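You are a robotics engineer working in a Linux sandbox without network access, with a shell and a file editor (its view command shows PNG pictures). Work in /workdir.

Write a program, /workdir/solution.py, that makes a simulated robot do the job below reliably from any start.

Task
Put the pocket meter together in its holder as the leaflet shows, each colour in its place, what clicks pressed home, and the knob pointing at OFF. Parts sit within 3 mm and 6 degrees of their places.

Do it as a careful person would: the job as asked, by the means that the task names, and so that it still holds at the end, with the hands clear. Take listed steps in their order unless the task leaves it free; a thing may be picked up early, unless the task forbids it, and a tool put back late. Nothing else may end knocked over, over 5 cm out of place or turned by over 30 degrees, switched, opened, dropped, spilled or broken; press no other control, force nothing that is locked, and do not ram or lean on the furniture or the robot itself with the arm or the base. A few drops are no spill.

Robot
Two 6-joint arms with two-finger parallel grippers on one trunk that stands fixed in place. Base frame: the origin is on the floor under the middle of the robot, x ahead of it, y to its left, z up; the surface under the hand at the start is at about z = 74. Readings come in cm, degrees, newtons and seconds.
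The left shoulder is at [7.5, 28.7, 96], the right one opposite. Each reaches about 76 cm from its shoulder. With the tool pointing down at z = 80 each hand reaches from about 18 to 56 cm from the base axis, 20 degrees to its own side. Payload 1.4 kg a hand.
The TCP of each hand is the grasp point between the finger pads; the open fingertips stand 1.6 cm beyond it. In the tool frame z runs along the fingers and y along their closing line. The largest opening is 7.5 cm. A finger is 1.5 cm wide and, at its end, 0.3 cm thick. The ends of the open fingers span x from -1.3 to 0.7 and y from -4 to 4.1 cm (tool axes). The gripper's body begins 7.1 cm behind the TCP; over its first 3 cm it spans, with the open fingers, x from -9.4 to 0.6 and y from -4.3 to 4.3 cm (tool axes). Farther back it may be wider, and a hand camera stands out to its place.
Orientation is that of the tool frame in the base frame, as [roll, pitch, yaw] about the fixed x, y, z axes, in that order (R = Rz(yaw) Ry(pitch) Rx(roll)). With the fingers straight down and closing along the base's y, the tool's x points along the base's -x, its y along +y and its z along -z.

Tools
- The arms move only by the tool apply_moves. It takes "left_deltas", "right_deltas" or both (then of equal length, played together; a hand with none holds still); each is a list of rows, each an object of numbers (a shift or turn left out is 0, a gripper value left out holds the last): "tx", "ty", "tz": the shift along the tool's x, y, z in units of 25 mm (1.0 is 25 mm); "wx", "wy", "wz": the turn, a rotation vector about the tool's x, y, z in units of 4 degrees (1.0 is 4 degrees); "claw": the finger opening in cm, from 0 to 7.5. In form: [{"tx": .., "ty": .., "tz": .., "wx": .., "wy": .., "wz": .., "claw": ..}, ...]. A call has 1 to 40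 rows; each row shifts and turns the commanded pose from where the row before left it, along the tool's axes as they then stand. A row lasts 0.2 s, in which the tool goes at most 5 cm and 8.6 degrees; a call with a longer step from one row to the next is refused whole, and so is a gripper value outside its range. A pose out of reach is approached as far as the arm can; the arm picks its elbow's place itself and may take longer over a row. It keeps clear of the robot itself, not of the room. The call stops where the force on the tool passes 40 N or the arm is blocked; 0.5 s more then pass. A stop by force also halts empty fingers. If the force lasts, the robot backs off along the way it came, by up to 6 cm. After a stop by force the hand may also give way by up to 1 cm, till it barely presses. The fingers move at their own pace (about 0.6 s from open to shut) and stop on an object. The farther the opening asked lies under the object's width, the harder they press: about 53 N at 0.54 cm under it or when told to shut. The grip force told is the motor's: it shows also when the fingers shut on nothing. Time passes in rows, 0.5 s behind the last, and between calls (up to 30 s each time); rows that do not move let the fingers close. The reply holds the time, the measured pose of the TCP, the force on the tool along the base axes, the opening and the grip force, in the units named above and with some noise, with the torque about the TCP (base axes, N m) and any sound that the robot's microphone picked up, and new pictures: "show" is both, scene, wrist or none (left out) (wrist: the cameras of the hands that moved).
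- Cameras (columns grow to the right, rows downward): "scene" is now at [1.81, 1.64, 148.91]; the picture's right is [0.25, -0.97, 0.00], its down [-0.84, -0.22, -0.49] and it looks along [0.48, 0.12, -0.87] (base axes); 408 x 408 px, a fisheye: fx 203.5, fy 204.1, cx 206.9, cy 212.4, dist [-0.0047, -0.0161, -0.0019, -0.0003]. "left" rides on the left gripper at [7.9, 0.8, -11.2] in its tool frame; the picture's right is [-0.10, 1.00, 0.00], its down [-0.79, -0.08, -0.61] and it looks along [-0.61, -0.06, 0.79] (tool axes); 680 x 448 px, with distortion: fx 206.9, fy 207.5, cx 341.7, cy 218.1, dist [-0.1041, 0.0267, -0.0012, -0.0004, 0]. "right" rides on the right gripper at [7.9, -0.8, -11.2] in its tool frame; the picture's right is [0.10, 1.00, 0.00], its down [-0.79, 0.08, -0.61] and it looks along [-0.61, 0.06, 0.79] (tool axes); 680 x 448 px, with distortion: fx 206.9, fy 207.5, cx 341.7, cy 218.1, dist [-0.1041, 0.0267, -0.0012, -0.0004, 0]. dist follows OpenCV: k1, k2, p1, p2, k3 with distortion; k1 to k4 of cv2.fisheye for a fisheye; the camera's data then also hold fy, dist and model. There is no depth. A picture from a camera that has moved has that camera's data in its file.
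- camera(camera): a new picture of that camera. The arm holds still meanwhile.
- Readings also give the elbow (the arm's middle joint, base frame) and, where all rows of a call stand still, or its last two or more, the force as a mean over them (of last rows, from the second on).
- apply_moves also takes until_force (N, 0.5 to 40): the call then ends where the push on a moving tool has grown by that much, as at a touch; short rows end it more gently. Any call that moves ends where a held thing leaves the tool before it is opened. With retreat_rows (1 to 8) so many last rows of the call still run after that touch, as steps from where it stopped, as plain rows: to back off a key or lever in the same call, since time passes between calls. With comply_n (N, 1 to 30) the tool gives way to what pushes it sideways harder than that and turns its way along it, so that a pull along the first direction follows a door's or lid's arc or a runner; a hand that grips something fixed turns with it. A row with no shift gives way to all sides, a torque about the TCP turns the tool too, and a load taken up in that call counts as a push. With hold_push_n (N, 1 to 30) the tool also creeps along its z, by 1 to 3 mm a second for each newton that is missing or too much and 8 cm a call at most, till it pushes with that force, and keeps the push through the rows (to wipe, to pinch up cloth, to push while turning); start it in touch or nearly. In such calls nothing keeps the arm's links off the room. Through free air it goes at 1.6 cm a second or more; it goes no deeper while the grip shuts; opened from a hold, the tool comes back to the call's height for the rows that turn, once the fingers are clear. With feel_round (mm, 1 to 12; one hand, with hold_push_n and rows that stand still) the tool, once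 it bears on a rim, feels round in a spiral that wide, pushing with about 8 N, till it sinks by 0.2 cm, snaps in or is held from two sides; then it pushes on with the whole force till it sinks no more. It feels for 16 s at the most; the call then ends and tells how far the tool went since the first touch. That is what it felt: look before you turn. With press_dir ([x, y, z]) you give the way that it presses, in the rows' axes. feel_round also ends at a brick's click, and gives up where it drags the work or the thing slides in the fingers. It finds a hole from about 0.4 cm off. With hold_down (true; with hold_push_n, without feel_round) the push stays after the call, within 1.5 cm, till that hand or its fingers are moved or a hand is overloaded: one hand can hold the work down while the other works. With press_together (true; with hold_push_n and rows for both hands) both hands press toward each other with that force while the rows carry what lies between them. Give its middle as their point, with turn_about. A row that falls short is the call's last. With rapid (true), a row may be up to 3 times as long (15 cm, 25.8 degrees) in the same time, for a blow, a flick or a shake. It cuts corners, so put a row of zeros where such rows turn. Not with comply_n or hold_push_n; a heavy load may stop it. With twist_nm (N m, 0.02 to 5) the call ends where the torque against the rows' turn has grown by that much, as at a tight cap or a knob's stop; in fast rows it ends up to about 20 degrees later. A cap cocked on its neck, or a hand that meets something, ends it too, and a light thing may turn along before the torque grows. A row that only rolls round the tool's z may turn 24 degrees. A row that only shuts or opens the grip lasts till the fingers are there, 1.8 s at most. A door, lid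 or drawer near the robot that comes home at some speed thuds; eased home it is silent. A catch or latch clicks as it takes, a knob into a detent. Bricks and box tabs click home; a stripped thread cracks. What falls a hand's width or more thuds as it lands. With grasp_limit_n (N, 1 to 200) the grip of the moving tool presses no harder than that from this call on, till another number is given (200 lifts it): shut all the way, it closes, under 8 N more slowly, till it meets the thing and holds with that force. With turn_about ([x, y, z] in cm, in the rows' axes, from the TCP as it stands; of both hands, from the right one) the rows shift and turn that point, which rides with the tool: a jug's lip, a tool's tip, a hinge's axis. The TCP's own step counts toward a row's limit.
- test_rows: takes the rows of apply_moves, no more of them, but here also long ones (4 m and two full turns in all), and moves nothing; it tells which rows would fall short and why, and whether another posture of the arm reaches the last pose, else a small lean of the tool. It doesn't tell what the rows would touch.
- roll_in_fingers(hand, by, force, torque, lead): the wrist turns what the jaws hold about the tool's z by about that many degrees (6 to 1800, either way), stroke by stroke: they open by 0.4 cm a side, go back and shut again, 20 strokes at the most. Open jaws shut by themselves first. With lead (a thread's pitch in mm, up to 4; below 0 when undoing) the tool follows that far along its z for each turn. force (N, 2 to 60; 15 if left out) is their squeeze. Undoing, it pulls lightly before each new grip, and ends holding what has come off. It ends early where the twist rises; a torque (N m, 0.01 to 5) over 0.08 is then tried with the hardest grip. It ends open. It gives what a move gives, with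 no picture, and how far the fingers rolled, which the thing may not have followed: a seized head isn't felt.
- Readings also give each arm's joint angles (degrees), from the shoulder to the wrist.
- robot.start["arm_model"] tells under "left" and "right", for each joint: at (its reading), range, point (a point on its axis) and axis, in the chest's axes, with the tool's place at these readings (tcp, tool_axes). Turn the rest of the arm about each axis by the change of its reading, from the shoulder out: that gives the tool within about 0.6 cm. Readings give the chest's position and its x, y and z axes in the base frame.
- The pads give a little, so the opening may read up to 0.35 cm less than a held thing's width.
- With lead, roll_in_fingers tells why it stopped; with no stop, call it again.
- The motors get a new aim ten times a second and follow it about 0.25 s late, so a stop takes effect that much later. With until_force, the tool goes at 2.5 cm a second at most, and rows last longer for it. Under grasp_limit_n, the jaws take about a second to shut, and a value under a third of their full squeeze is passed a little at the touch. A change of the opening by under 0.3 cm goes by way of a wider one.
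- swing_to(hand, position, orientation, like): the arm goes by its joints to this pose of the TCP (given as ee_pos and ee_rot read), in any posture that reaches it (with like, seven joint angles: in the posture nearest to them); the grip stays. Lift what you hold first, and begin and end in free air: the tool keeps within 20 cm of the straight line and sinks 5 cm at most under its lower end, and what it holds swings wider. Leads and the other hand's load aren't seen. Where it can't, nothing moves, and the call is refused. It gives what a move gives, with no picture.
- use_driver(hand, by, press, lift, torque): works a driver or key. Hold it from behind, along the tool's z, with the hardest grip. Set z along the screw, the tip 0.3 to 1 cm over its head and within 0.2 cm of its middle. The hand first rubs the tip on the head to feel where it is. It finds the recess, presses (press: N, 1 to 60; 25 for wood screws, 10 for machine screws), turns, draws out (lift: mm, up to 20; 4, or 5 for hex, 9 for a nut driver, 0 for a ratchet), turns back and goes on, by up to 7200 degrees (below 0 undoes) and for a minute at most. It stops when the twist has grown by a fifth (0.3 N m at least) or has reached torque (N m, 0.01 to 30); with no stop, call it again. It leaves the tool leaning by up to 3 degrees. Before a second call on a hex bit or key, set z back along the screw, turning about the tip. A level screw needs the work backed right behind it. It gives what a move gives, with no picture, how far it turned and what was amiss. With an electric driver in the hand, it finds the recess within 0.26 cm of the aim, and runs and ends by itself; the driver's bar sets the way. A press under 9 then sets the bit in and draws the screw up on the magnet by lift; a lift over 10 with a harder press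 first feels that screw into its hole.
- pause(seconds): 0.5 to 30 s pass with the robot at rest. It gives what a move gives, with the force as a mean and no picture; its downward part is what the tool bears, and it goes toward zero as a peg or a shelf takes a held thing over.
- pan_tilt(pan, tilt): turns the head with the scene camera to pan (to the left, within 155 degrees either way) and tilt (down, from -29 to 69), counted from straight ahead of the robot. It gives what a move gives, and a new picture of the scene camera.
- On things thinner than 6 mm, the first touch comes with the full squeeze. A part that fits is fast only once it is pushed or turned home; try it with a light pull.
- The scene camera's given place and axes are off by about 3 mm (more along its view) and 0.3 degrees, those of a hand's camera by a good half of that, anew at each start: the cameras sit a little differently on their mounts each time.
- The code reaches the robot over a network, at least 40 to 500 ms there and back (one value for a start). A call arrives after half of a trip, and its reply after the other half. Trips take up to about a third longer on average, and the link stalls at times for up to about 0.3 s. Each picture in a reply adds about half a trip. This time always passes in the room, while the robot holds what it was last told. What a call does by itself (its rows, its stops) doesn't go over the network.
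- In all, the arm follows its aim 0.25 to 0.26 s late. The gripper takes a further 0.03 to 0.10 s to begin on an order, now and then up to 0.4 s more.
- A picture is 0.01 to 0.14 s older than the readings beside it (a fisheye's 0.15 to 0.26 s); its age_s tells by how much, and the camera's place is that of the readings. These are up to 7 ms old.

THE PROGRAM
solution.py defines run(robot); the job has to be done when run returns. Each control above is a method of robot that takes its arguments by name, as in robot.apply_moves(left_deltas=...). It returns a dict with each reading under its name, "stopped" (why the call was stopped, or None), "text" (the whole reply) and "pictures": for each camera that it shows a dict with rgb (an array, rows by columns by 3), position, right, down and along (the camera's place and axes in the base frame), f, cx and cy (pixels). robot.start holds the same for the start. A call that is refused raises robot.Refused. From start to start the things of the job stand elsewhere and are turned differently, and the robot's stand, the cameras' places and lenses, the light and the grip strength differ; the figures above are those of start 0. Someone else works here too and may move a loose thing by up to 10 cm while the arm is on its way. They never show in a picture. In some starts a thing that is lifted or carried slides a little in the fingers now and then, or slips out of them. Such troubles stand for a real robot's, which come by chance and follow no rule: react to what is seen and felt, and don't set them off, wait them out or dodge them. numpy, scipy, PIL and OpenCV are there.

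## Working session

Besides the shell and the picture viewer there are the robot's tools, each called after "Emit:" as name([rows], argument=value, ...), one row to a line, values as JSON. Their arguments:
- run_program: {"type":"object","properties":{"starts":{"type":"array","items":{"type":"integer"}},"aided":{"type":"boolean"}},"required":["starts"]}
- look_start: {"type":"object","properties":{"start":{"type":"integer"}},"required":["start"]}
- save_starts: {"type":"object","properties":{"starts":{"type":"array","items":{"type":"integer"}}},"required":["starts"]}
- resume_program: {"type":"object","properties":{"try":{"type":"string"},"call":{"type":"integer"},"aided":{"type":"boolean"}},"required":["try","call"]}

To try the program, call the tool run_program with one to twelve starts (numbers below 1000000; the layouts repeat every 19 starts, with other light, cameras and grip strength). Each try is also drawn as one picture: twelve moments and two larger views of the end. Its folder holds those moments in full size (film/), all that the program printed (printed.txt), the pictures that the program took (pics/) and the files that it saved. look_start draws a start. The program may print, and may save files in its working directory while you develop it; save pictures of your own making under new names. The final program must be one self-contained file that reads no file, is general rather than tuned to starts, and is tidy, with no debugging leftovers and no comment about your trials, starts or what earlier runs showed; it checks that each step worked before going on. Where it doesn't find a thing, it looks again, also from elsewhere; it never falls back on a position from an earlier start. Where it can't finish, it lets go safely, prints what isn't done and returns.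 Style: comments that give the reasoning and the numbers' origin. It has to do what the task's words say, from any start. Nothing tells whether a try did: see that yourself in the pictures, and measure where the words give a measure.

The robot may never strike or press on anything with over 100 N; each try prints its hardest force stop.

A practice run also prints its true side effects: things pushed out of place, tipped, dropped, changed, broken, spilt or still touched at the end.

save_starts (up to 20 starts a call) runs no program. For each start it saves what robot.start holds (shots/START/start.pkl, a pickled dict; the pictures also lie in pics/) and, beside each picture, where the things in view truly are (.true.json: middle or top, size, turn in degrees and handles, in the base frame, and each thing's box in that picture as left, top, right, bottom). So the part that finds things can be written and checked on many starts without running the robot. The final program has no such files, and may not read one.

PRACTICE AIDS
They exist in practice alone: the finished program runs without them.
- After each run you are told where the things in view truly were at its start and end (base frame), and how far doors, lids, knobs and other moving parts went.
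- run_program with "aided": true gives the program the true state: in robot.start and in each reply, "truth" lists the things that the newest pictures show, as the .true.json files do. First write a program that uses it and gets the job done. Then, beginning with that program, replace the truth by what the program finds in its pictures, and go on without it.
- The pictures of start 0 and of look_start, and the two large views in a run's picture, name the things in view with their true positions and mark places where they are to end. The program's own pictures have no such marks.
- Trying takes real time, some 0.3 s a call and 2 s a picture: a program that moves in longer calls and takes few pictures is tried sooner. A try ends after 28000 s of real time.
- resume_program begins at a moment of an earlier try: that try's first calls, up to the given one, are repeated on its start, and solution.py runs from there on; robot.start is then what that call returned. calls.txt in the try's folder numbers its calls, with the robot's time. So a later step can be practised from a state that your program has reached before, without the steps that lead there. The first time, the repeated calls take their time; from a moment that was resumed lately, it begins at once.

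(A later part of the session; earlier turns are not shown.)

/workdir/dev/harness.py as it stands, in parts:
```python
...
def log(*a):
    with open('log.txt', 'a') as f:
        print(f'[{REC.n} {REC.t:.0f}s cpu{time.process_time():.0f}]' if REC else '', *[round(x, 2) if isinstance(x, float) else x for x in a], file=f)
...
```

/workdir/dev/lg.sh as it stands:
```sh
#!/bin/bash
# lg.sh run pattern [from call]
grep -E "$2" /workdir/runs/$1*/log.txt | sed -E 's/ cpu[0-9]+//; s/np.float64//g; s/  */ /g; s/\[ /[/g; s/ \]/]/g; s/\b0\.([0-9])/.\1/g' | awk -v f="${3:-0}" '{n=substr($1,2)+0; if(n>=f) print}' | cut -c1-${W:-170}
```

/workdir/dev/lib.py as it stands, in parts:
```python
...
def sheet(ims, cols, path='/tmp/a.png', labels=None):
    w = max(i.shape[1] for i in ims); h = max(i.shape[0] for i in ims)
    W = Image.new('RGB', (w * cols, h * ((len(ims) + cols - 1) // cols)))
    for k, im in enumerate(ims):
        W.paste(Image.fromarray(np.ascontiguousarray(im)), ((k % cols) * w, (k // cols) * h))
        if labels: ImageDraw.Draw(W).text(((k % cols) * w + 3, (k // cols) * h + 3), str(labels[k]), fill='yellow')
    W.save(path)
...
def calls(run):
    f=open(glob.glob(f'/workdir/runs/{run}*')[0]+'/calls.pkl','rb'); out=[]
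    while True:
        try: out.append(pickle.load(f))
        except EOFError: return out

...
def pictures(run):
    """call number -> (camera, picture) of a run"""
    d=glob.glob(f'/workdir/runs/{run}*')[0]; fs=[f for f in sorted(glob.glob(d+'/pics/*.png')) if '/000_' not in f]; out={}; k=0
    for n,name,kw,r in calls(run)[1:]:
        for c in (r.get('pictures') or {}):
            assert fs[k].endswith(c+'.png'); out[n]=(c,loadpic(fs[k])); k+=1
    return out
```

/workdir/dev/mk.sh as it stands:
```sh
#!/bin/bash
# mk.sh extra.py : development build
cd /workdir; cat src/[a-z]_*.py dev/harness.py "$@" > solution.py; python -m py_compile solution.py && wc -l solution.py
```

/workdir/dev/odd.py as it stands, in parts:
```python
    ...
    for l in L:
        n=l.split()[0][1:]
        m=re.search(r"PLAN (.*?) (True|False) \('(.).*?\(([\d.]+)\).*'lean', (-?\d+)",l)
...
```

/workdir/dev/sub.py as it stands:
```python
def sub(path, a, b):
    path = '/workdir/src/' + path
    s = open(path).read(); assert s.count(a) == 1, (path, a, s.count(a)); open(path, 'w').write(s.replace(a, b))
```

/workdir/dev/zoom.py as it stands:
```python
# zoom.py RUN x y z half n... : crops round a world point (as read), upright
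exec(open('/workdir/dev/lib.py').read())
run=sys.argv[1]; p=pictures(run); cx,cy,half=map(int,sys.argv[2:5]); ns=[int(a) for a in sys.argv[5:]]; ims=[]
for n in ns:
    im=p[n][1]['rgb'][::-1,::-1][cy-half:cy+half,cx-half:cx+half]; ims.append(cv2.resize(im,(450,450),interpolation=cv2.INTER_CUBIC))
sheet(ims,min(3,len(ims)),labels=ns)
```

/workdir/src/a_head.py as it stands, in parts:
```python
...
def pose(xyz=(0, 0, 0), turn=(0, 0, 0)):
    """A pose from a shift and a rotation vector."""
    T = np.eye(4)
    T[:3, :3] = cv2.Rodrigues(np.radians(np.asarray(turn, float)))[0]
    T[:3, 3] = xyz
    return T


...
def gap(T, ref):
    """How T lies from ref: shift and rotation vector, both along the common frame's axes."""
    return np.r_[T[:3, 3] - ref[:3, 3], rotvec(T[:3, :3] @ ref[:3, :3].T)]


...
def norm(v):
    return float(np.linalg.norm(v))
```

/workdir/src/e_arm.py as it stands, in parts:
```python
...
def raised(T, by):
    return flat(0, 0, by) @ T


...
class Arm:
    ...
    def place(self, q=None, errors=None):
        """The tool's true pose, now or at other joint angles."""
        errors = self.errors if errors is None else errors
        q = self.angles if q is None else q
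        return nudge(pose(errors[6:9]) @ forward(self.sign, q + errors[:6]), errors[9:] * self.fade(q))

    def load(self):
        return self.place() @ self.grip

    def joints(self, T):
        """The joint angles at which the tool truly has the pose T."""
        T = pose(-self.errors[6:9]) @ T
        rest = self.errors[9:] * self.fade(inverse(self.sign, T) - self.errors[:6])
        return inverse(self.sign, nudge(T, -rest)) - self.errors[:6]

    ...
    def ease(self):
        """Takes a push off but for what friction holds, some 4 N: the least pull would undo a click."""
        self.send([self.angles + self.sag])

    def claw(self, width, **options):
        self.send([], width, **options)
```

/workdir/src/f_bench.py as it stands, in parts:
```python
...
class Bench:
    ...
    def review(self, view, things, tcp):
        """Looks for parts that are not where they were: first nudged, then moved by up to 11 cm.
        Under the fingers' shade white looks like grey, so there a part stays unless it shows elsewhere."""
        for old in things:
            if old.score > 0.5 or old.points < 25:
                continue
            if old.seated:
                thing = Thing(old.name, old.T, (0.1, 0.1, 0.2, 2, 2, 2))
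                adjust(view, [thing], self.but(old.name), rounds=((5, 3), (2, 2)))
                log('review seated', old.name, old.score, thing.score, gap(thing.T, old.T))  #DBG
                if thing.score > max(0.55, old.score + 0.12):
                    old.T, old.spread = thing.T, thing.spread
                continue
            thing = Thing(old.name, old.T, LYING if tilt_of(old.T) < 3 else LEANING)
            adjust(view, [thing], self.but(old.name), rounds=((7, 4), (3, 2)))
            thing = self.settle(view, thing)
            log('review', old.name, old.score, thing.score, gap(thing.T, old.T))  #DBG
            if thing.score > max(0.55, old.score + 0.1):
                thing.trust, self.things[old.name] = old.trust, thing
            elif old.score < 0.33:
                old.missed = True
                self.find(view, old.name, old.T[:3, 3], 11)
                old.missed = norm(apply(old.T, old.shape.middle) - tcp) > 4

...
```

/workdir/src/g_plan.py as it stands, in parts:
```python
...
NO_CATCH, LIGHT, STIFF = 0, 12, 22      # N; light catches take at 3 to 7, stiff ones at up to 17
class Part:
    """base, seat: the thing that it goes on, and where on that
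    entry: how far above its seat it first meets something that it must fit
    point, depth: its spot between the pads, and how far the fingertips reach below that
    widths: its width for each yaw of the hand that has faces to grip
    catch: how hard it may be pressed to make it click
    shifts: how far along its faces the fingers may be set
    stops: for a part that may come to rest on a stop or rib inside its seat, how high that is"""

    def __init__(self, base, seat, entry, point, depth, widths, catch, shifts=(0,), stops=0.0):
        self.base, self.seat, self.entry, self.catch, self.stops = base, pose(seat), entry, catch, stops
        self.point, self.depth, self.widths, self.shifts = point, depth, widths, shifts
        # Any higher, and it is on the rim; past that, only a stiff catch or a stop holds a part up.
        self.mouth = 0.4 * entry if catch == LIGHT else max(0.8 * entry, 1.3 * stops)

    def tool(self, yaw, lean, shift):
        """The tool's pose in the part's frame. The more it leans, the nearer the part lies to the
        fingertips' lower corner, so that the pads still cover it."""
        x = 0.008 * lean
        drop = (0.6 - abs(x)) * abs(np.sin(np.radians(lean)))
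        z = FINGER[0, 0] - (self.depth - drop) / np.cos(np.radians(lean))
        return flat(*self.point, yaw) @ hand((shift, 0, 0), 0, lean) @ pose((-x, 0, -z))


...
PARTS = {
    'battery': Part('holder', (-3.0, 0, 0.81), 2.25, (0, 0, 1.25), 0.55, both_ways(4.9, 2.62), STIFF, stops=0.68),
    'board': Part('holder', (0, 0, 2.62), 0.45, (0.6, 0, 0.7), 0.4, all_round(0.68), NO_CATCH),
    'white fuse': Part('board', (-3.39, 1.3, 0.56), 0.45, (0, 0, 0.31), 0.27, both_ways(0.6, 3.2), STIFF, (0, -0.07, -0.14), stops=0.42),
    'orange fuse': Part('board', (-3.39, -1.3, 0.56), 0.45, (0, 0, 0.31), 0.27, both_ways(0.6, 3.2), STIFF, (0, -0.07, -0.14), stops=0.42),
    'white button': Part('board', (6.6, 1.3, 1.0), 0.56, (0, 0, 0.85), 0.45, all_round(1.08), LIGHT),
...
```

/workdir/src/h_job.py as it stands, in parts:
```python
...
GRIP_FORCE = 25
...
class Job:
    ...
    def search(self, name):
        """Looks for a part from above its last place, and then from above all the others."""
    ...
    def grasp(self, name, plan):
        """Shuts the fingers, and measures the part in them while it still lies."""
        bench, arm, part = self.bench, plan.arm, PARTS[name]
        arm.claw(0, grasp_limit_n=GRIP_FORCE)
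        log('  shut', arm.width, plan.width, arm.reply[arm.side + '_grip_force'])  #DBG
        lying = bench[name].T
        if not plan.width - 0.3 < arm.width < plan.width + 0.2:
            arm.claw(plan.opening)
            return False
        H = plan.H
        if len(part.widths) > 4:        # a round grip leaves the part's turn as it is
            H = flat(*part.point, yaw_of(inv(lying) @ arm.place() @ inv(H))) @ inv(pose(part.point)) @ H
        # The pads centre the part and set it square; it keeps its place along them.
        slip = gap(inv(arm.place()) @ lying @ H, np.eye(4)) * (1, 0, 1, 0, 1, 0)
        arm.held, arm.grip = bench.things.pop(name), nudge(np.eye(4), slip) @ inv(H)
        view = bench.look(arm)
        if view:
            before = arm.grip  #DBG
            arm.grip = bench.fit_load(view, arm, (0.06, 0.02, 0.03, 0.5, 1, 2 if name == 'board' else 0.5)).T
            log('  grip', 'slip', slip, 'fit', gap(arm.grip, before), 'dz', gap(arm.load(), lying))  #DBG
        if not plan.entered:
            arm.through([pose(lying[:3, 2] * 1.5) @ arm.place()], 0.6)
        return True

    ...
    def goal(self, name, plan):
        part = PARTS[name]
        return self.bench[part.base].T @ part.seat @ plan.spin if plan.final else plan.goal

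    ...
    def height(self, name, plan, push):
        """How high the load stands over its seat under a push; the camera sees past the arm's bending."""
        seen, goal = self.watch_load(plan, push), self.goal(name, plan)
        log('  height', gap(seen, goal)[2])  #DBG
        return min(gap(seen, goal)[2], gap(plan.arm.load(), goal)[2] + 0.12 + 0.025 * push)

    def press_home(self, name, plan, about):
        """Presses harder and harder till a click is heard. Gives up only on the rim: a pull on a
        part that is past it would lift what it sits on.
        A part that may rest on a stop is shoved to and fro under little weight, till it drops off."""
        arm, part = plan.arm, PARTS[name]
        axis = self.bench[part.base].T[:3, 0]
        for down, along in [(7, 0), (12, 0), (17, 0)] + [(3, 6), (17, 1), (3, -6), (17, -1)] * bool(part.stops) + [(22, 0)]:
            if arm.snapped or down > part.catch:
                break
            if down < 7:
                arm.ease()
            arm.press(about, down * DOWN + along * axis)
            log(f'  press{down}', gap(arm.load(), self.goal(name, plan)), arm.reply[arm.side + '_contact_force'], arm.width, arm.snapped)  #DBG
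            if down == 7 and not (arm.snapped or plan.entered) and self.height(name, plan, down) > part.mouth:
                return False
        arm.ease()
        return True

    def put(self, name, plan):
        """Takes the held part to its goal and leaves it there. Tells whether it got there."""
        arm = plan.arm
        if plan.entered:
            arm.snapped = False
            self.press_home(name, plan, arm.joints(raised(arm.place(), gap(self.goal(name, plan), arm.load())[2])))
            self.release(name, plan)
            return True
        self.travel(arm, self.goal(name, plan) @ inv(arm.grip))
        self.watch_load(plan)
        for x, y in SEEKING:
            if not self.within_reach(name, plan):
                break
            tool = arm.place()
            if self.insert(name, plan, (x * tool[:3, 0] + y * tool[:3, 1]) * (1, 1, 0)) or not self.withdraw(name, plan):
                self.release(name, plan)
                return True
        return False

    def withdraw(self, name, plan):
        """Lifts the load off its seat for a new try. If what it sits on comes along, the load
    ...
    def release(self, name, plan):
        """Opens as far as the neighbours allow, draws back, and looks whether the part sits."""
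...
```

```bash
cd /workdir && sed -i 's/^        n=l.split()\[0\]\[1:\]/        if not l.startswith("["): continue\n        n=l.split()[0][1:]/' dev/odd.py; python dev/odd.py 030 | cut -c1-260 | grep -v -E '^   (rotor|display)@[3-6]'; python dev/zoom.py 030_start186 340 262 60 78 83 86 99 103 109 123 127 130
```

```text
== 186
   white fuse@71 l8 in(4.3) p7(3.2) h4.5 p12(0.2) p17(-0.8) p3(1.4) p17(-1.0) p3(0.8) p17(-1.0) p22(-4.6) <NOT SEATED white fuse>
   white fuse@99 l16 p7(0.8) p12(-0.3) p17(-1.9) p3(1.4) p17(-1.5) p3(-0.5) p17(-2.8) p22(-4.6) <NOT SEATED white fuse>
   white fuse@123 l24 p7(1.1) p12(0.2) p17(-0.7) p3(11.4) <STOPPED stopped in row 6 (left hand): the arm was blocked (hand on som> p17(-2.4) p3(-3.1) <STOPPED stopped in row 6 (left hand): the arm was blocked (hand on som> p17(-2.1) <STOPPED stopped in row 6 (
   rotor@213 l24 in(4.7) h5.4 in(4.3) h5.4 in(4.7) h5.7 in(4.8) h5.4 in(4.7) h5.6 in(5.1) h5.6 <BACK rotor> in(0.2)
== 187
   battery@14 r8 in(3.5) p7(2.1) h4.1 p12(0.6) p17(-4.0) p3(-1.4) p17(-3.9) p3(-1.7) p17(-3.7) p22(-5.7)
   battery@52 r8 
   battery@57 r16 p7(-1.6) p12(-2.8) p17(-3.6) p3(-1.2) p17(-3.6) p3(-1.5) p17(-3.6) p22(-5.7)
   white fuse@103 l0 in(1.7) p7(-0.9) h-0.2 p12(-1.3) p17(-1.6) p3(-0.7) p17(-1.7) p3(-0.3) p17(-1.6)*
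   white button@153 l16 SLID164:.4>.58[-.02 -0. -.07 -.01 -.05 -.03] in(-0.7)*
   black button@171 l16 SLID183:.7>.84[-.03 -0. -.05 -.04 -.38 -.03] in(-1.1)*
   red collar@296 l16 in(-1.5)* heard312:pop
   red collar@315 l8 p7(-1.0) p12(-1.3) <NOT SEATED red collar>
   red collar@328 l8 p7(-2.2) p12(-2.6)
== 189
   battery@16 r16 find18:display merit .29 score .39 233 [44.46 -11.67 74.8] SLID27:.14>.6[-0. 0. .3 .13 -3.56 .52] in(4.0) p7(1.5) h4.0 p12(-3.8)* find39:front shell nothing
   white button@101 l16 SLID113:.36>.78[-.04 -0. -.12 -0. .05 .03] in(-1.0)*
   rotor@137 l16 find141:rotor merit .93 score .93 213 [34.45 -8.08 74.82]
   rotor@141 l8 in(-1.8) h-0.5 find164:display merit .31 score .62 208 [44.51 -11.83 74.8]
   display@164 l30 in(-0.9) h0.2 find188:front shell merit .72 score .96 386 [43.28 28.76 74.84]
   black collar@230 r16 in(-2.1)* heard247:pop
   black collar@250 l8 p7(-2.2) p12(-2.6)
== 192
   battery@16 r8 SLID31:.29>.68[-.11 -0. .26 -.04 -4.06 .38] SLID33:.58>.73[.03 .01 .08 .2 1.8 .23] in(3.8) p7(1.7) h4.1 p12(-0.5) p17(-5.3)*
   white fuse@71 l0 in(-0.1) p7(-0.8) h1.0 p12(-1.4) p17(-1.9) p3(0.1) p17(-3.7)*
   orange fuse@100 r8 find105:display merit .22 score .47 142 [39.91 -14.62 75.55] in(1.7) p7(-0.9) h1.1 p12(-3.9)*
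   white button@123 l24 SLID135:.11>.7[-.06 -.01 -.13 -.07 -.09 .02] in(-1.1)*
   rotor@164 l16 in(-1.6) h-0.0 find186:display merit .34 score .51 179 [41.92 -15.9 75.53]
   display@186 l30 
== 204
   white fuse@65 r8> in(-0.2) find84:front shell nothing
   display@210 l16 in(-0.9) h0.2 find230:front shell merit .76 score .94 408 [35.79 30.09 74.85]
```

View /tmp/a.png

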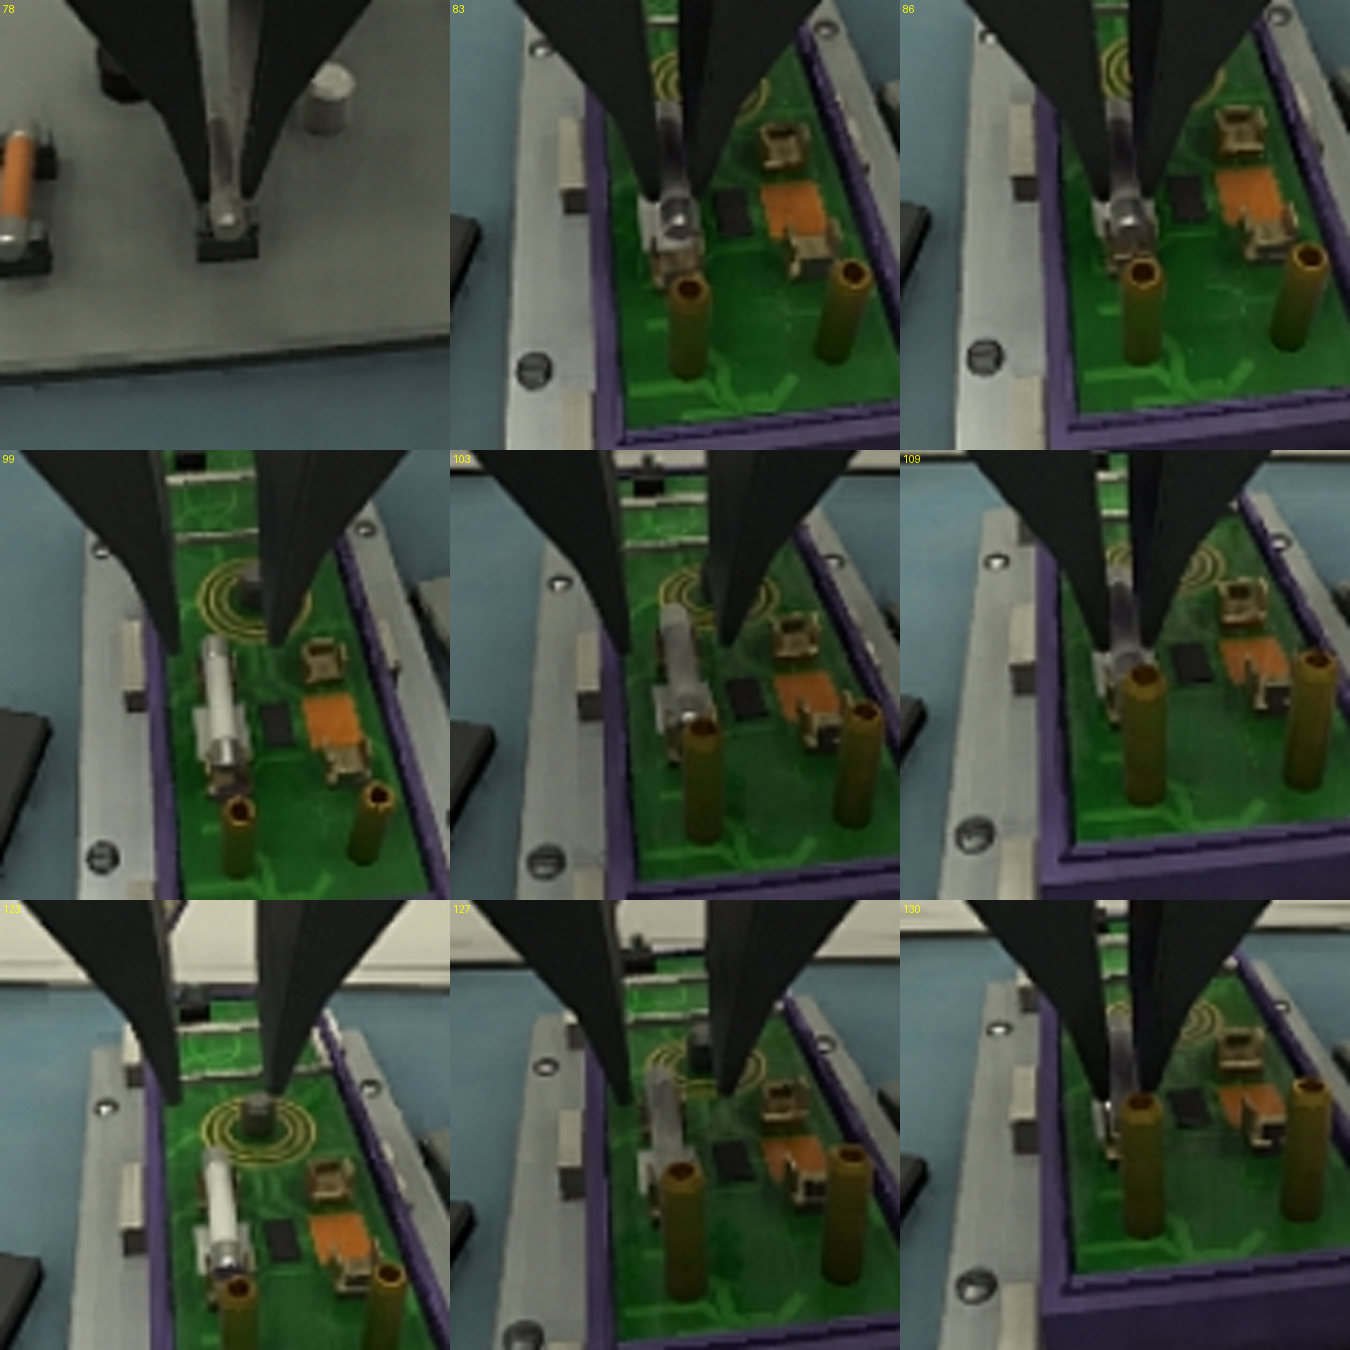

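```bash
cd /workdir && cat > dev/fuses.py <<'E'
import glob,re,sys
for d in sorted(glob.glob('/workdir/runs/02[3-9]*')+glob.glob('/workdir/runs/0[3-9]*')):
    cur=None; out=[]
    for l in open(d+'/log.txt'):
        m=re.search(r"PLAN (.*?) (True|False) \('(.).*?\(([\d.]+)\).*'yaw', (\d+), (\d+), 'lean', (-?\d+), \S+ (\S+),",l)
        if m:
            cur=None
            if sys.argv[1] in m[1] and m[2]=='True': cur=[f'{m[1][0]}{m[3]} y{m[6]} l{m[7]} s{m[8]}']; out.append(cur)
        if cur is None: continue
        m=re.search(r"\] +(in|press\d+) \[(.*?)\].* (True|False)",l)
        if m:
            g=m[2].split(); cur.append((f"in({10*float(g[0]):.1f},{10*float(g[1]):.1f},{10*float(g[2]):.1f})" if m[1]=='in' else m[1][5:])+'*'*(m[3]=='True'))
        m=re.search(r"height (\S+)",l)
        if m: cur.append(f'h{10*float(m[1]):.1f}')
        m=re.search(r"SEAT .*? (True|False) \S+ \d+ \[.*?\] \S+ \[(.*?)\]",l)
        if m and len(cur)>1 and not cur[-1].startswith('S'): g=list(map(float,m[2].split())); cur.append(f'S{10*g[0]:.1f},{10*g[2]:.1f}')
    for c in out: print(d.split('/')[-1].replace('_start','/'),' '.join(c))
E
python dev/fuses.py fuse | awk '{print}' | sort -t, -k3 -n | cut -c1-110 | column -c 220
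```

```text
bash: column: command not found
```

```bash
cd /workdir && python dev/fuses.py fuse | sort -t, -k3 -n | cut -c1-110 | sed 's/0\././g; s/ 7 / /'
```

```text
030/192 wl y0 l0 s-.14 in(-.9,.5,-.1) h1.0 12 17 3 17* S.4,1.2
023/128 wl y0 l-12 s-.2
024/137 wl y0 l24 s-.1 7* S.4,-.0
026/155 ol y0 l24 s-.1 12 7 12 17 3 17 3 17 22 S.1,1.6
026/155 ol y0 l8 s-.1
026/155 ol y0 l8 s-.1
026/155 ol y0 l8 s-.1
026/155 ol y1 l16 s0
026/172 wr y0 l8 s-.1 in(.0,-.4,-.0) 7* S-.5,-.2
027/177 wl y0 l24 s-.1
028/166 ol y0 l-12 s-.2
028/166 ol y0 l-12 s-.2
028/166 ol y0 l-12 s-.2
028/166 ol y0 l-12 s-.2
028/166 ol y0 l-12 s-.2
028/166 ol y0 l-12 s-.2
030/186 wl y0 l16 s0 12 17 3 17 3 17 22 S.3,2.1
030/186 wl y358 l24 s-.14 12 17 3 17 3 17 22 S-.1,-.5
024/138 ol y0 l8 s-.1 in(-.4,.4,.3) 7* S-.4,-.5
025/153 wr y1 l8 s-.1 in(-.2,-.1,.3) 7* S-.7,-.6
027/161 ol y0 l8 s-.1 in(-.3,.3,.4) h.9 12* S-.5,-.6
023/128 ol y0 l0 s-.1 in(-1.1,.2,.5) h.8 12 17 3 17 3 17* S-.3,-.9
028/162 or y0 l24 s-.1 in(-.1,.1,.5) h.9 12* S-.3,-.6
024/138 wl y0 l8 s-.1 in(-1.1,.3,.8) h1.2 12* S-.4,-.3
026/155 ol y0 l8 s-.1 in(-.6,.3,.8) h.8 12 17 3 17 3 17 22 S-.3,-.5
027/174 ol y0 l8 s-.1 in(-1.3,.2,.8) 7* S-.3,-.8
027/174 wl y0 l8 s-.1 in(-1.9,.6,.8) h2.1 12 17 3 17* S.1,-.8
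028/162 wr y0 l24 s-.1 in(-.0,.0,.8) 7* S-.2,-.7
025/152 wl y0 l8 s-.1 in(-1.0,.2,1.0) h1.1 12* S-.5,-.2
026/154 wl y0 l0 s-.1 in(-.7,.2,1.0) h1.1 12* S-.4,-.3
028/164 wl y0 l8 s0 in(-.4,.4,1.0) 7* S-.4,-.3
028/164 or y0 l0 s-.1 in(-.5,-.6,1.1) 7* S-.5,-.6
029/183 or y359 l0 s-.14 in(-.7,-.0,1.1) h1.8 12* S-.1,.0
025/153 or y0 l8 s-.1 in(.3,-.7,1.2) 7* S.1,-.3
025/165 ol y0 l8 s-.1 in(-.4,.3,1.2) h.9 12* S-.3,-.9
025/165 wl y0 l8 s-.1 in(-.2,.9,1.3) 7* S-.3,-.7
026/154 ol y359 l0 s-.1 in(-1.1,-.2,1.3) h.8 12* S-.4,-.9
026/155 wl y0 l8 s-.1 in(-.9,.4,1.3) 7* S-.2,-.6
030/189 ol y0 l8 s-.14 in(-.9,.6,1.3) h.7 12* S-.6,-.7
027/177 ol y0 l8 s-.1 in(-.5,-.1,1.4) 7* S-.5,-.6
028/163 or y0 l8 s-.1 in(-.8,.2,1.4) 7* S-.4,-.8
023/128 wl y0 l0 s-.1 in(-.5,.4,1.5) h2.2 12 17 3 17 3 17* S-1.0,-1.2
026/158 ol y0 l8 s-.1 in(-.0,.7,1.5) 7* S-.3,-.4
027/161 wl y0 l8 s-.1 in(-.2,.1,1.5) 7* S-.1,.2
029/182 or y0 l30 s0 in(.6,-.4,1.5) 7* S-.2,-.4
024/137 wl y0 l0 s-.1 in(-.6,.9,1.6) h.2 12 17 3 17 3 17 22 S-.2,.5
028/163 wr y0 l8 s-.1 in(-1.1,-.5,1.6) 7* S-.5,-.1
028/166 wl y0 l-12 s-.2 in(-.9,.3,1.6) h2.4 12 17* S-.1,-.4
030/204 wl y0 l8 s-.14 in(-.8,.3,1.6) 7* S-.3,-.7
027/159 ol y0 l8 s-.1 in(-.2,-.1,1.7) 7* S-.5,-.7
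027/159 wl y0 l8 s-.1 in(-.5,.3,1.7) h.5 12* S-.5,-.3
029/185 wl y0 l8 s-.14 in(.2,.3,1.7) 7* S.1,-.2
030/187 wl y359 l0 s-.14 in(-.5,.0,1.7) h-.2 12 17 3 17 3 17* S-.5,-.4
030/192 or y0 l8 s-.07 in(-.7,-.3,1.7) h1.1 12* S-.4,-.7
029/183 wl y0 l0 s-.14 in(-1.5,.1,1.8) 7* S-.4,-.3
029/185 ol y0 l8 s-.14 in(-.2,.3,1.8) 7* S-.1,-.3
030/186 ol y0 l16 s-.14 in(-.2,.0,1.8) 7* S-.4,-.9
025/152 ol y0 l8 s-.1 in(-.4,-.2,1.9) h2.0 12* S-.2,-.6
029/182 wr y0 l30 s0 in(.2,.7,1.9) 7* S-.2,.0
030/204 ol y0 l8 s-.14 in(-.2,.6,1.9) h2.3 12* S-.0,-.4
024/137 ol y0 l0 s-.1 in(-.5,-.1,2.0) h.8 12* S-.5,-.7
026/172 ol y0 l8 s-.1 in(-.7,.2,2.0) 7* S.1,-.2
030/189 wl y0 l0 s-.14 in(-.8,-.3,2.4) 7* S-.3,.2
027/177 wl y0 l8 s-.1 in(-.0,-.2,2.7) 7* S.2,-.2
030/187 ol y359 l0 s-.14 in(.5,.1,3.0) 7* S.4,-.1
026/158 wl y0 l8 s-.1 in(-.4,-.1,3.1) 7* S.3,.4
030/186 wl y0 l8 s-.14 in(.1,-.1,4.3) h4.5 12 17 3 17 3 17 22 S1.5,2.8
```

```bash
cd /workdir && grep -l "pop" runs/0[2-3]*/log.txt | tr '\n' ' '; python - <<'E'
exec(open('/workdir/dev/lib.py').read())
for run,a,b,side in (('030_start187',309,341,'left'),('030_start189',244,264,'right')):
    for n,name,kw,r in calls(run)[a:b]:
        s='left' if 'left_deltas' in kw else 'right'
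        if name=='apply_moves': print(n,s[0],round(r['t'],1),r[s+'_ee_pos'],r[s+'_gripper_width'],r[s+'_contact_force'],len(kw.get(s+'_deltas',[])),r.get('heard',''))
E
grep -E 'SEAT (red|black) c' runs/030_start18[79]/log.txt | tr -s ' ' | cut -c10-170
```

```text
runs/030_start187/log.txt runs/030_start189/log.txt 309 l 714.4 [32.02, 7.42, 81.2] 1.53 [-0.4, -0.2, 0.7] 5 
311 l 719.1 [31.9, 7.46, 80.09] 1.53 [-1.6, 1.7, 4.3] 11 snap
312 l 720.1 [31.93, 7.47, 80.11] 1.53 [-0.7, 1.3, 2.4] 1 pop
313 l 721.3 [32.04, 7.48, 80.12] 2.61 [-0.6, -0.1, 0.3] 1 
314 l 724.1 [32.06, 7.54, 83.6] 2.61 [0.6, -1.5, -1.1] 10 
316 l 729.6 [32.0, 7.62, 83.05] 2.61 [-1.3, 0.7, -0.2] 6 
318 l 732.9 [32.23, 7.43, 81.52] 2.61 [0.1, -0.2, 0.1] 5 
320 l 736.5 [32.18, 7.37, 80.47] 2.61 [-1.6, 1.2, -0.7] 6 
321 l 737.9 [32.17, 7.34, 80.48] 1.51 [-1.6, 0.6, 1.3] 1 snap
323 l 741.3 [32.18, 7.43, 80.44] 1.51 [0.1, 0.0, 10.2] 6 
324 l 743.2 [32.15, 7.44, 80.41] 1.51 [-0.5, 0.3, 15.6] 6 
325 l 744.3 [32.23, 7.4, 80.49] 1.51 [-0.4, 0.4, 3.9] 1 
326 l 745.6 [32.23, 7.37, 80.47] 2.6 [0.2, -0.8, 0.3] 1 
327 l 748.4 [32.28, 7.27, 83.93] 2.6 [0.8, 0.3, 0.2] 10 
329 l 753.8 [32.03, 7.61, 82.92] 2.6 [0.2, -0.9, -0.8] 5 
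331 l 757.0 [32.35, 7.3, 81.57] 2.6 [-1.1, 0.3, -0.1] 5 
333 l 760.6 [32.22, 7.23, 80.36] 2.6 [0.0, 0.3, -0.5] 7 
334 l 762.3 [32.26, 7.27, 80.37] 1.5 [-0.3, -0.2, -0.3] 1 
336 l 765.9 [32.16, 7.26, 80.3] 1.5 [-0.4, 1.7, 8.2] 6 
337 l 768.0 [32.14, 7.28, 80.27] 1.5 [0.3, 0.1, 15.3] 6 
338 l 769.0 [32.25, 7.28, 80.32] 1.5 [-0.1, -0.9, 2.7] 1 
339 l 770.5 [32.21, 7.24, 80.35] 2.61 [0.7, 0.7, -1.4] 1 
340 l 773.4 [32.28, 7.22, 83.87] 2.61 [-0.6, -0.1, -1.2] 10 
244 r 565.7 [36.88, 9.54, 82.06] 1.45 [-1.2, -1.0, -2.0] 4 
246 r 570.4 [36.75, 9.52, 80.72] 1.45 [-1.0, -1.4, 3.1] 11 snap
247 r 571.5 [36.79, 9.53, 80.8] 1.45 [-3.0, -2.8, -0.3] 1 pop
248 r 573.0 [36.74, 9.63, 80.87] 2.57 [-0.7, 0.4, 0.0] 1 
249 r 575.9 [36.79, 9.59, 84.43] 2.57 [1.4, 2.1, -0.3] 10 
251 r 586.5 [24.01, -47.45, 97.67] 2.57 [0.6, -0.7, -1.1] 28 
252 l 591.5 [37.09, 8.91, 83.47] 2.61 [-1.1, 0.7, 0.5] 21 
254 l 595.4 [37.01, 9.0, 81.63] 2.61 [-0.8, -0.6, -0.7] 5 
256 l 598.9 [37.01, 8.97, 80.61] 2.61 [-1.0, 1.4, 0.0] 6 
257 l 600.5 [37.04, 8.97, 80.62] 1.45 [-0.6, -0.5, 0.3] 1 snap
259 l 604.1 [36.96, 9.0, 80.46] 1.45 [-0.1, -0.4, 9.1] 6 
260 l 606.1 [36.98, 9.04, 80.42] 1.45 [0.8, 0.1, 15.1] 6 
261 l 607.2 [37.03, 9.0, 80.56] 1.45 [-1.2, -0.2, 4.3] 1 
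262 l 608.5 [37.04, 9.0, 80.57] 2.56 [-0.4, 0.1, 1.9] 1 
263 l 611.4 [36.94, 9.03, 83.98] 2.56 [0.4, -0.9, -0.2] 10 
start187/log.txt:[296 678s cpu162] SEAT black collar True 0.8 108 [ 0.01 0.01 -0. -0.03 0.03 0. ] 0.8 [ 0.03 0.02 -0.06 -3.11 1.65 0.01]
start187/log.txt:[315 724s cpu170] SEAT red collar False 0.69 109 [ 0.03 0.02 -0.01 -0. 0.03 -0. ] 0.73 [ 0.05 0.02 -0.09 2.24 0.99 -0. ]
start187/log.txt:[328 748s cpu177] SEAT red collar False 0.71 100 [ 0.01 -0.02 0.01 0.05 0.03 0. ] 0.82 [ 0.01 -0.02 -0.14 3.51 2.57 0.02]
start187/log.txt:[341 773s cpu183] SEAT red collar False 0.77 99 [ 0.01 -0.01 -0. -0. 0.01 0. ] 0.82 [ 0.01 -0.02 -0.13 2.49 2.81 -0.03]
start187/log.txt:[343 778s cpu185] SEAT black collar False 0.85 103 [ 0.02 0.01 0. -0.04 -0.03 0. ] 0.86 [ 0.02 0.01 0.05 -1.2 -1.06 -0.13]
start187/log.txt:[343 778s cpu185] SEAT red collar False 0.66 102 [ 0. 0. -0. -0. 0.02 -0. ] 0.62 [ 0. -0.01 -0.04 -0.2 1.22 -0.05]
start189/log.txt:[250 576s cpu135] SEAT black collar False 0.8 87 [-0.01 -0.03 -0.03 0.02 0.01 0. ] 0.77 [ 0.01 -0. -0.1 -0.29 0.97 -0.04]
start189/log.txt:[264 611s cpu143] SEAT black collar False 0.91 102 [ 0.01 0. -0. -0.01 -0.01 -0. ] 0.9 [ 0.01 -0. -0.04 0.01 0.68 -0. ]
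start189/log.txt:[283 652s cpu153] SEAT red collar True 0.81 105 [ 0.01 -0.01 0. 0.02 0.03 0. ] 0.84 [ 0.02 -0.02 -0.09 1.37 2.32 -0.01]
start189/log.txt:[285 656s cpu154] SEAT black collar True 0.92 107 [ 0.01 -0.01 -0. -0.02 -0.03 0. ] 0.95 [ 0.02 -0.01 0.04 -1.48 -1.84 -0.03]
start189/log.txt:[285 656s cpu154] SEAT red collar True 0.7 102 [ 0.01 -0.01 0.01 -0.04 0. -0. ] 0.7 [ 0.01 -0.03 0.01 -1.68 -0.21 0.02]
```

```bash
cd /workdir && grep -E '\] +press[0-9]+ ' runs/02[3-9]*/log.txt runs/030*/log.txt | python -c "
import sys,re,math
rows=[]
for l in sys.stdin:
    m=re.search(r'runs/(\S+)/log.txt:\[(\d+).*(press\d+) \[(.*?)\]',l); g=list(map(float,m[4].split())); rows.append((round(math.hypot(g[0],g[1]),2),m[1],m[2],m[3]))
print(len(rows)); print(sorted(rows)[::-1][:24])"
python - <<'E'
exec(open('dev/sub.py').read())
sub('g_plan.py','''    stops: for a part that may come to rest on a stop or rib inside its seat, how high that is"""

    def __init__(self, base, seat, entry, point, depth, widths, catch, shifts=(0,), stops=0.0):
        self.base, self.seat, self.entry, self.catch, self.stops = base, pose(seat), entry, catch, stops
''','''    snags: whether it may hang on a rib or an end stop inside its seat"""

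    def __init__(self, base, seat, entry, point, depth, widths, catch, shifts=(0,), snags=False):
        self.base, self.seat, self.entry, self.catch, self.snags = base, pose(seat), entry, catch, snags
''')
sub('g_plan.py','''        # Any higher, and it is on the rim; past that, only a stiff catch or a stop holds a part up.
        self.mouth = 0.4 * entry if catch == LIGHT else max(0.8 * entry, 1.3 * stops)
''','''        # Any higher under a light push, and it is on the rim. A stiff catch holds a part up longer.
        self.mouth = entry * (0.4 if catch == LIGHT else 0.8)
''')
s=open('src/g_plan.py').read().replace('stops=0.68','snags=True').replace('stops=0.42','snags=True'); open('src/g_plan.py','w').write(s)
sub('h_job.py','''        """Presses harder and harder till a click is heard. Gives up only on the rim: a pull on a
        part that is past it would lift what it sits on.
        A part that may rest on a stop is shoved to and fro under little weight, till it drops off."""
        arm, part = plan.arm, PARTS[name]
        axis = self.bench[part.base].T[:3, 0]
        for down, along in [(7, 0), (12, 0), (17, 0)] + [(3, 6), (17, 1), (3, -6), (17, -1)] * bool(part.stops) + [(22, 0)]:
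''','''        """Presses harder and harder till a click is heard; a part that may snag is also shoved to
        and fro under little weight. Gives up only if the part is on the rim or has slid out of its
        seat: a pull on one that is inside would lift what it sits on."""
        arm, part = plan.arm, PARTS[name]
        if arm.snapped:
            return True
        axis = self.bench[part.base].T[:3, 0]
        for down, along in [(7, 0), (12, 0), (17, 0)] + [(3, 6), (17, 1), (3, -6), (17, -1)] * part.snags + [(22, 0)]:
''')
sub('h_job.py','''            if down == 7 and not (arm.snapped or plan.entered) and self.height(name, plan, down) > part.mouth:
                return False
''','''            # A shove bends the hand aside by up to 0.6 cm; any more, and the part has gone along.
            if not arm.snapped and norm(gap(arm.load(), self.goal(name, plan))[:2]) > 1.0:
                arm.ease()
                return False
            if down == 7 and not (arm.snapped or plan.entered) and self.height(name, plan, down) > part.mouth:
                return False
''')
sub('h_job.py','''        if plan.entered:
            arm.snapped = False
            self.press_home(name, plan, arm.joints(raised(arm.place(), gap(self.goal(name, plan), arm.load())[2])))
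            self.release(name, plan)
            return True
''','''        if plan.entered:
            home = arm.joints(raised(arm.place(), gap(self.goal(name, plan), arm.load())[2]))
            if self.press_home(name, plan, home) or not self.withdraw(name, plan):
                self.release(name, plan)
                return True
            plan.entered = False
''')
sub('h_job.py','''        arm.claw(0, grasp_limit_n=GRIP_FORCE)
''','''        arm.snapped = False     # a part that has entered its seat may click as the fingers set it square
        arm.claw(0, grasp_limit_n=GRIP_FORCE)
''')
E
```

```text
251
[(2.95, '030_start186', '139', 'press17'), (2.94, '030_start186', '136', 'press17'), (2.87, '030_start186', '140', 'press22'), (2.68, '030_start186', '135', 'press3'), (2.44, '030_start186', '138', 'press3'), (0.82, '026_start158', '150', 'press22'), (0.71, '026_start158', '149', 'press17'), (0.55, '023_start128', '98', 'press3'), (0.53, '030_start187', '77', 'press22'), (0.53, '028_start162', '87', 'press3'), (0.51, '030_start187', '46', 'press3'), (0.51, '030_start186', '114', 'press3'), (0.5, '030_start187', '75', 'press3'), (0.5, '029_start182', '42', 'press17'), (0.5, '024_start137', '86', 'press3'), (0.49, '030_start192', '95', 'press3'), (0.48, '030_start187', '48', 'press22'), (0.48, '025_start153', '64', 'press3'), (0.47, '030_start187', '126', 'press3'), (0.45, '026_start158', '168', 'press22'), (0.45, '026_start155', '108', 'press3'), (0.45, '025_start165', '37', 'press12'), (0.45, '023_start128', '128', 'press3'), (0.44, '023_start128', '125', 'press3')]
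```

```bash
cd /workdir && export OMP_NUM_THREADS=1 OPENBLAS_NUM_THREADS=1; W=170 dev/lg.sh 030_start204 'front shell' | head -8; W=170 dev/lg.sh 030_start189 'front shell|display' | head -14;  python - <<'E'
exec(open('/workdir/dev/lib.py').read())
ims=[]
P=pictures('030_start204'); ims.append(P[84][1]['rgb'][::-1,::-1])
P=pictures('030_start189'); ims.append(P[39][1]['rgb'][::-1,::-1]); ims.append(P[18][1]['rgb'][::-1,::-1])
P=pictures('030_start192'); ims.append(P[105][1]['rgb'][::-1,::-1])
sheet(ims,2)
E
```

```text
[7 16s] find front shell merit .99 score .94 374 [35.72 30.01 74.83] 15.3 .07 [[.99, .94], [.87, .47], [.64, .32], [.63, .34], [.57, .28]]
[31 86s] look right doubt 2.29 score .83 off [.01 -.01 .02 .14 .03 .06] {'front shell': (.46, 28)}
[31 86s] review front shell .46 .67 [-.04 .08 0. .01 -.01 7.88]
[39 103s] look right doubt 2.02 score .82 off [-.01 .01 -.01 .03 -.03 .01] {'front shell': (.45, 60)}
[39 103s] review front shell .45 .65 [-0. -.06 -0. .02 .03 -7.2]
[84 239s] look right doubt 1.65 score .73 off [-0. -.04 -.04 -.11 .07 -.15] {'front shell': (.12, 30), 'board': (.5, 110)}
[84 239s] review front shell .12 .17 [-.07 .04 0. -0. .01 -3.31]
[84 239s] find front shell nothing
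[7 16s] find front shell merit .82 score .94 392 [43.31 28.75 74.82] -17.89 .26 [[.82, .94], [.73, .55], [.6, .37], [.59, .37]]
[12 35s] find display merit .27 score .73 183 [44.55 -11.78 74.8] 82.84 .03 [[.27, .73], [.22, .33], [.21, .75], [.21, .3], [.2, .34]]
[14 48s] tipped display .52 .61 .49 [-.43 -.25 0.] [43.5 -12.01 75.5]
[14 48s] find display merit .21 score .52 122 [43.49 -12.04 74.8] -6.06 .01 [[.22, .48], [.21, .51], [.21, .52]]
[16 53s] tipped display .62 .63 .51 [-.36 .36 0.] [44.22 -11.72 75.52]
[16 53s] find display merit .32 score .62 207 [44.24 -11.72 74.8] 82.78 .02 [[.32, .62], [.28, .33], [.28, .19], [.24, .13], [.24, .13]]
[18 61s] look right doubt 4.56 score .82 off [.13 -.23 -.08 .49 .36 .03] {'display': (.32, 234), 'orange fuse': (.37, 66), 'white fuse': (.25, 63), 'black collar': (.15, 
[18 61s] tipped display .38 .38 .09 [-.04 -.08 0.] [44.47 -11.68 75.5]
[18 61s] review display .32 .38 [-.08 .04 -0. .01 -.01 -.09]
[18 61s] tipped display .39 .39 .11 [.02 -.11 0.] [44.47 -11.68 75.5]
[18 61s] find display merit .29 score .39 233 [44.46 -11.67 74.8] 82.68 .01 [[.29, .39], [.25, .12], [.23, .1], [.23, .09], [.23, .07]]
[29 85s] look right doubt 1.75 score .81 off [.14 -.16 -.03 .08 .13 -.21] {'front shell': (.0, 15)}
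[31 88s] look right doubt 1.21 score .81 off [.04 0. 0. .01 -.01 0.] {'front shell': (.01, 15)}
[39 105s] look right doubt 2.13 score .79 off [.03 -.02 -.01 -.1 -.06 -0.] {'front shell': (.01, 25)}
```

View /tmp/a.png

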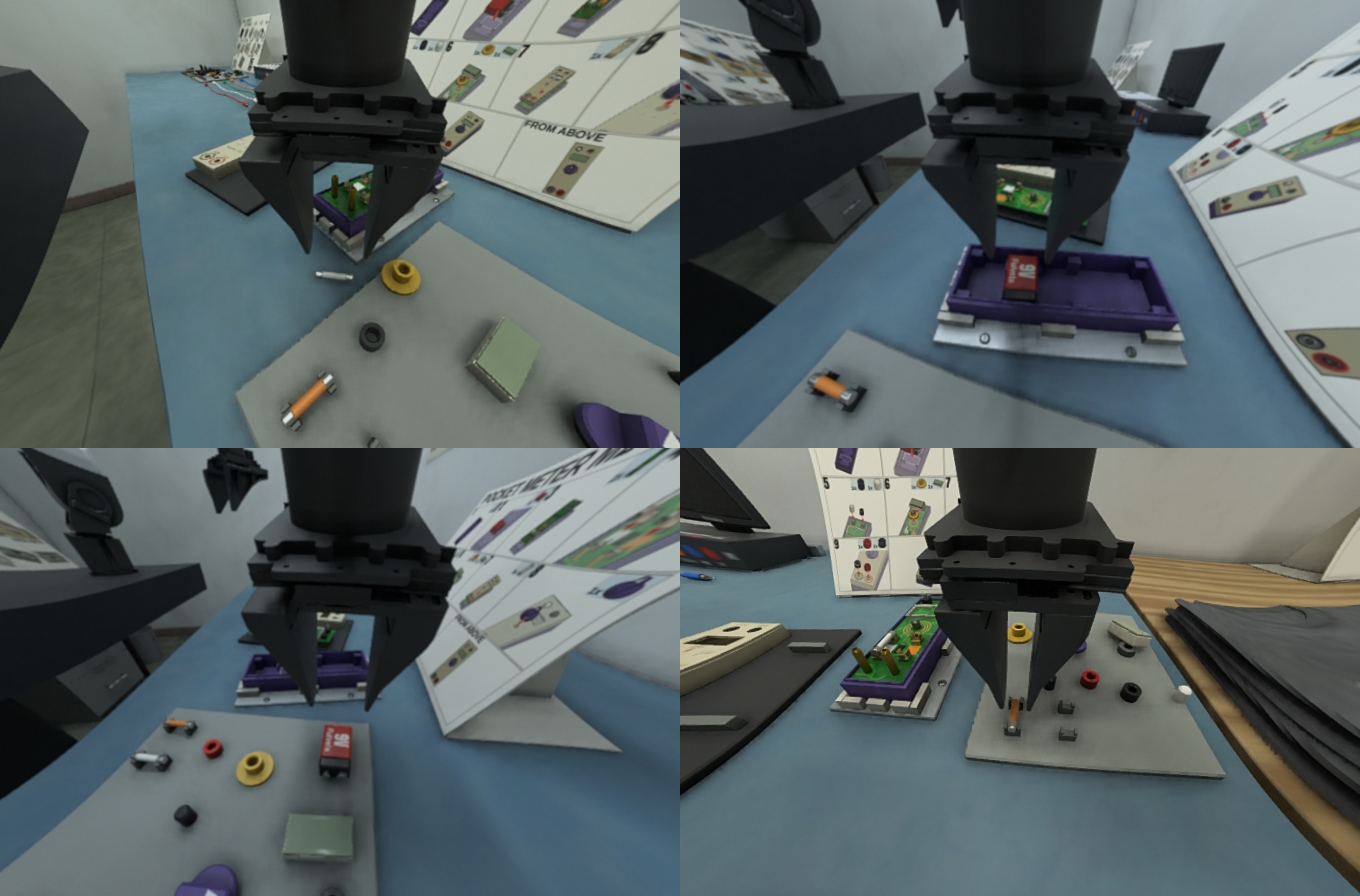

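```bash
cd /workdir && python - <<'E'
exec(open('dev/sub.py').read())
sub('f_bench.py','''            if old.score > 0.5 or old.points < 25:
''','''            if old.score > 0.5 or old.points < max(25, 15 * old.shape.radius):       # a sliver tells nothing
''')
E
bash dev/mk.sh dev/main.py
```

```text
1883 solution.py
```

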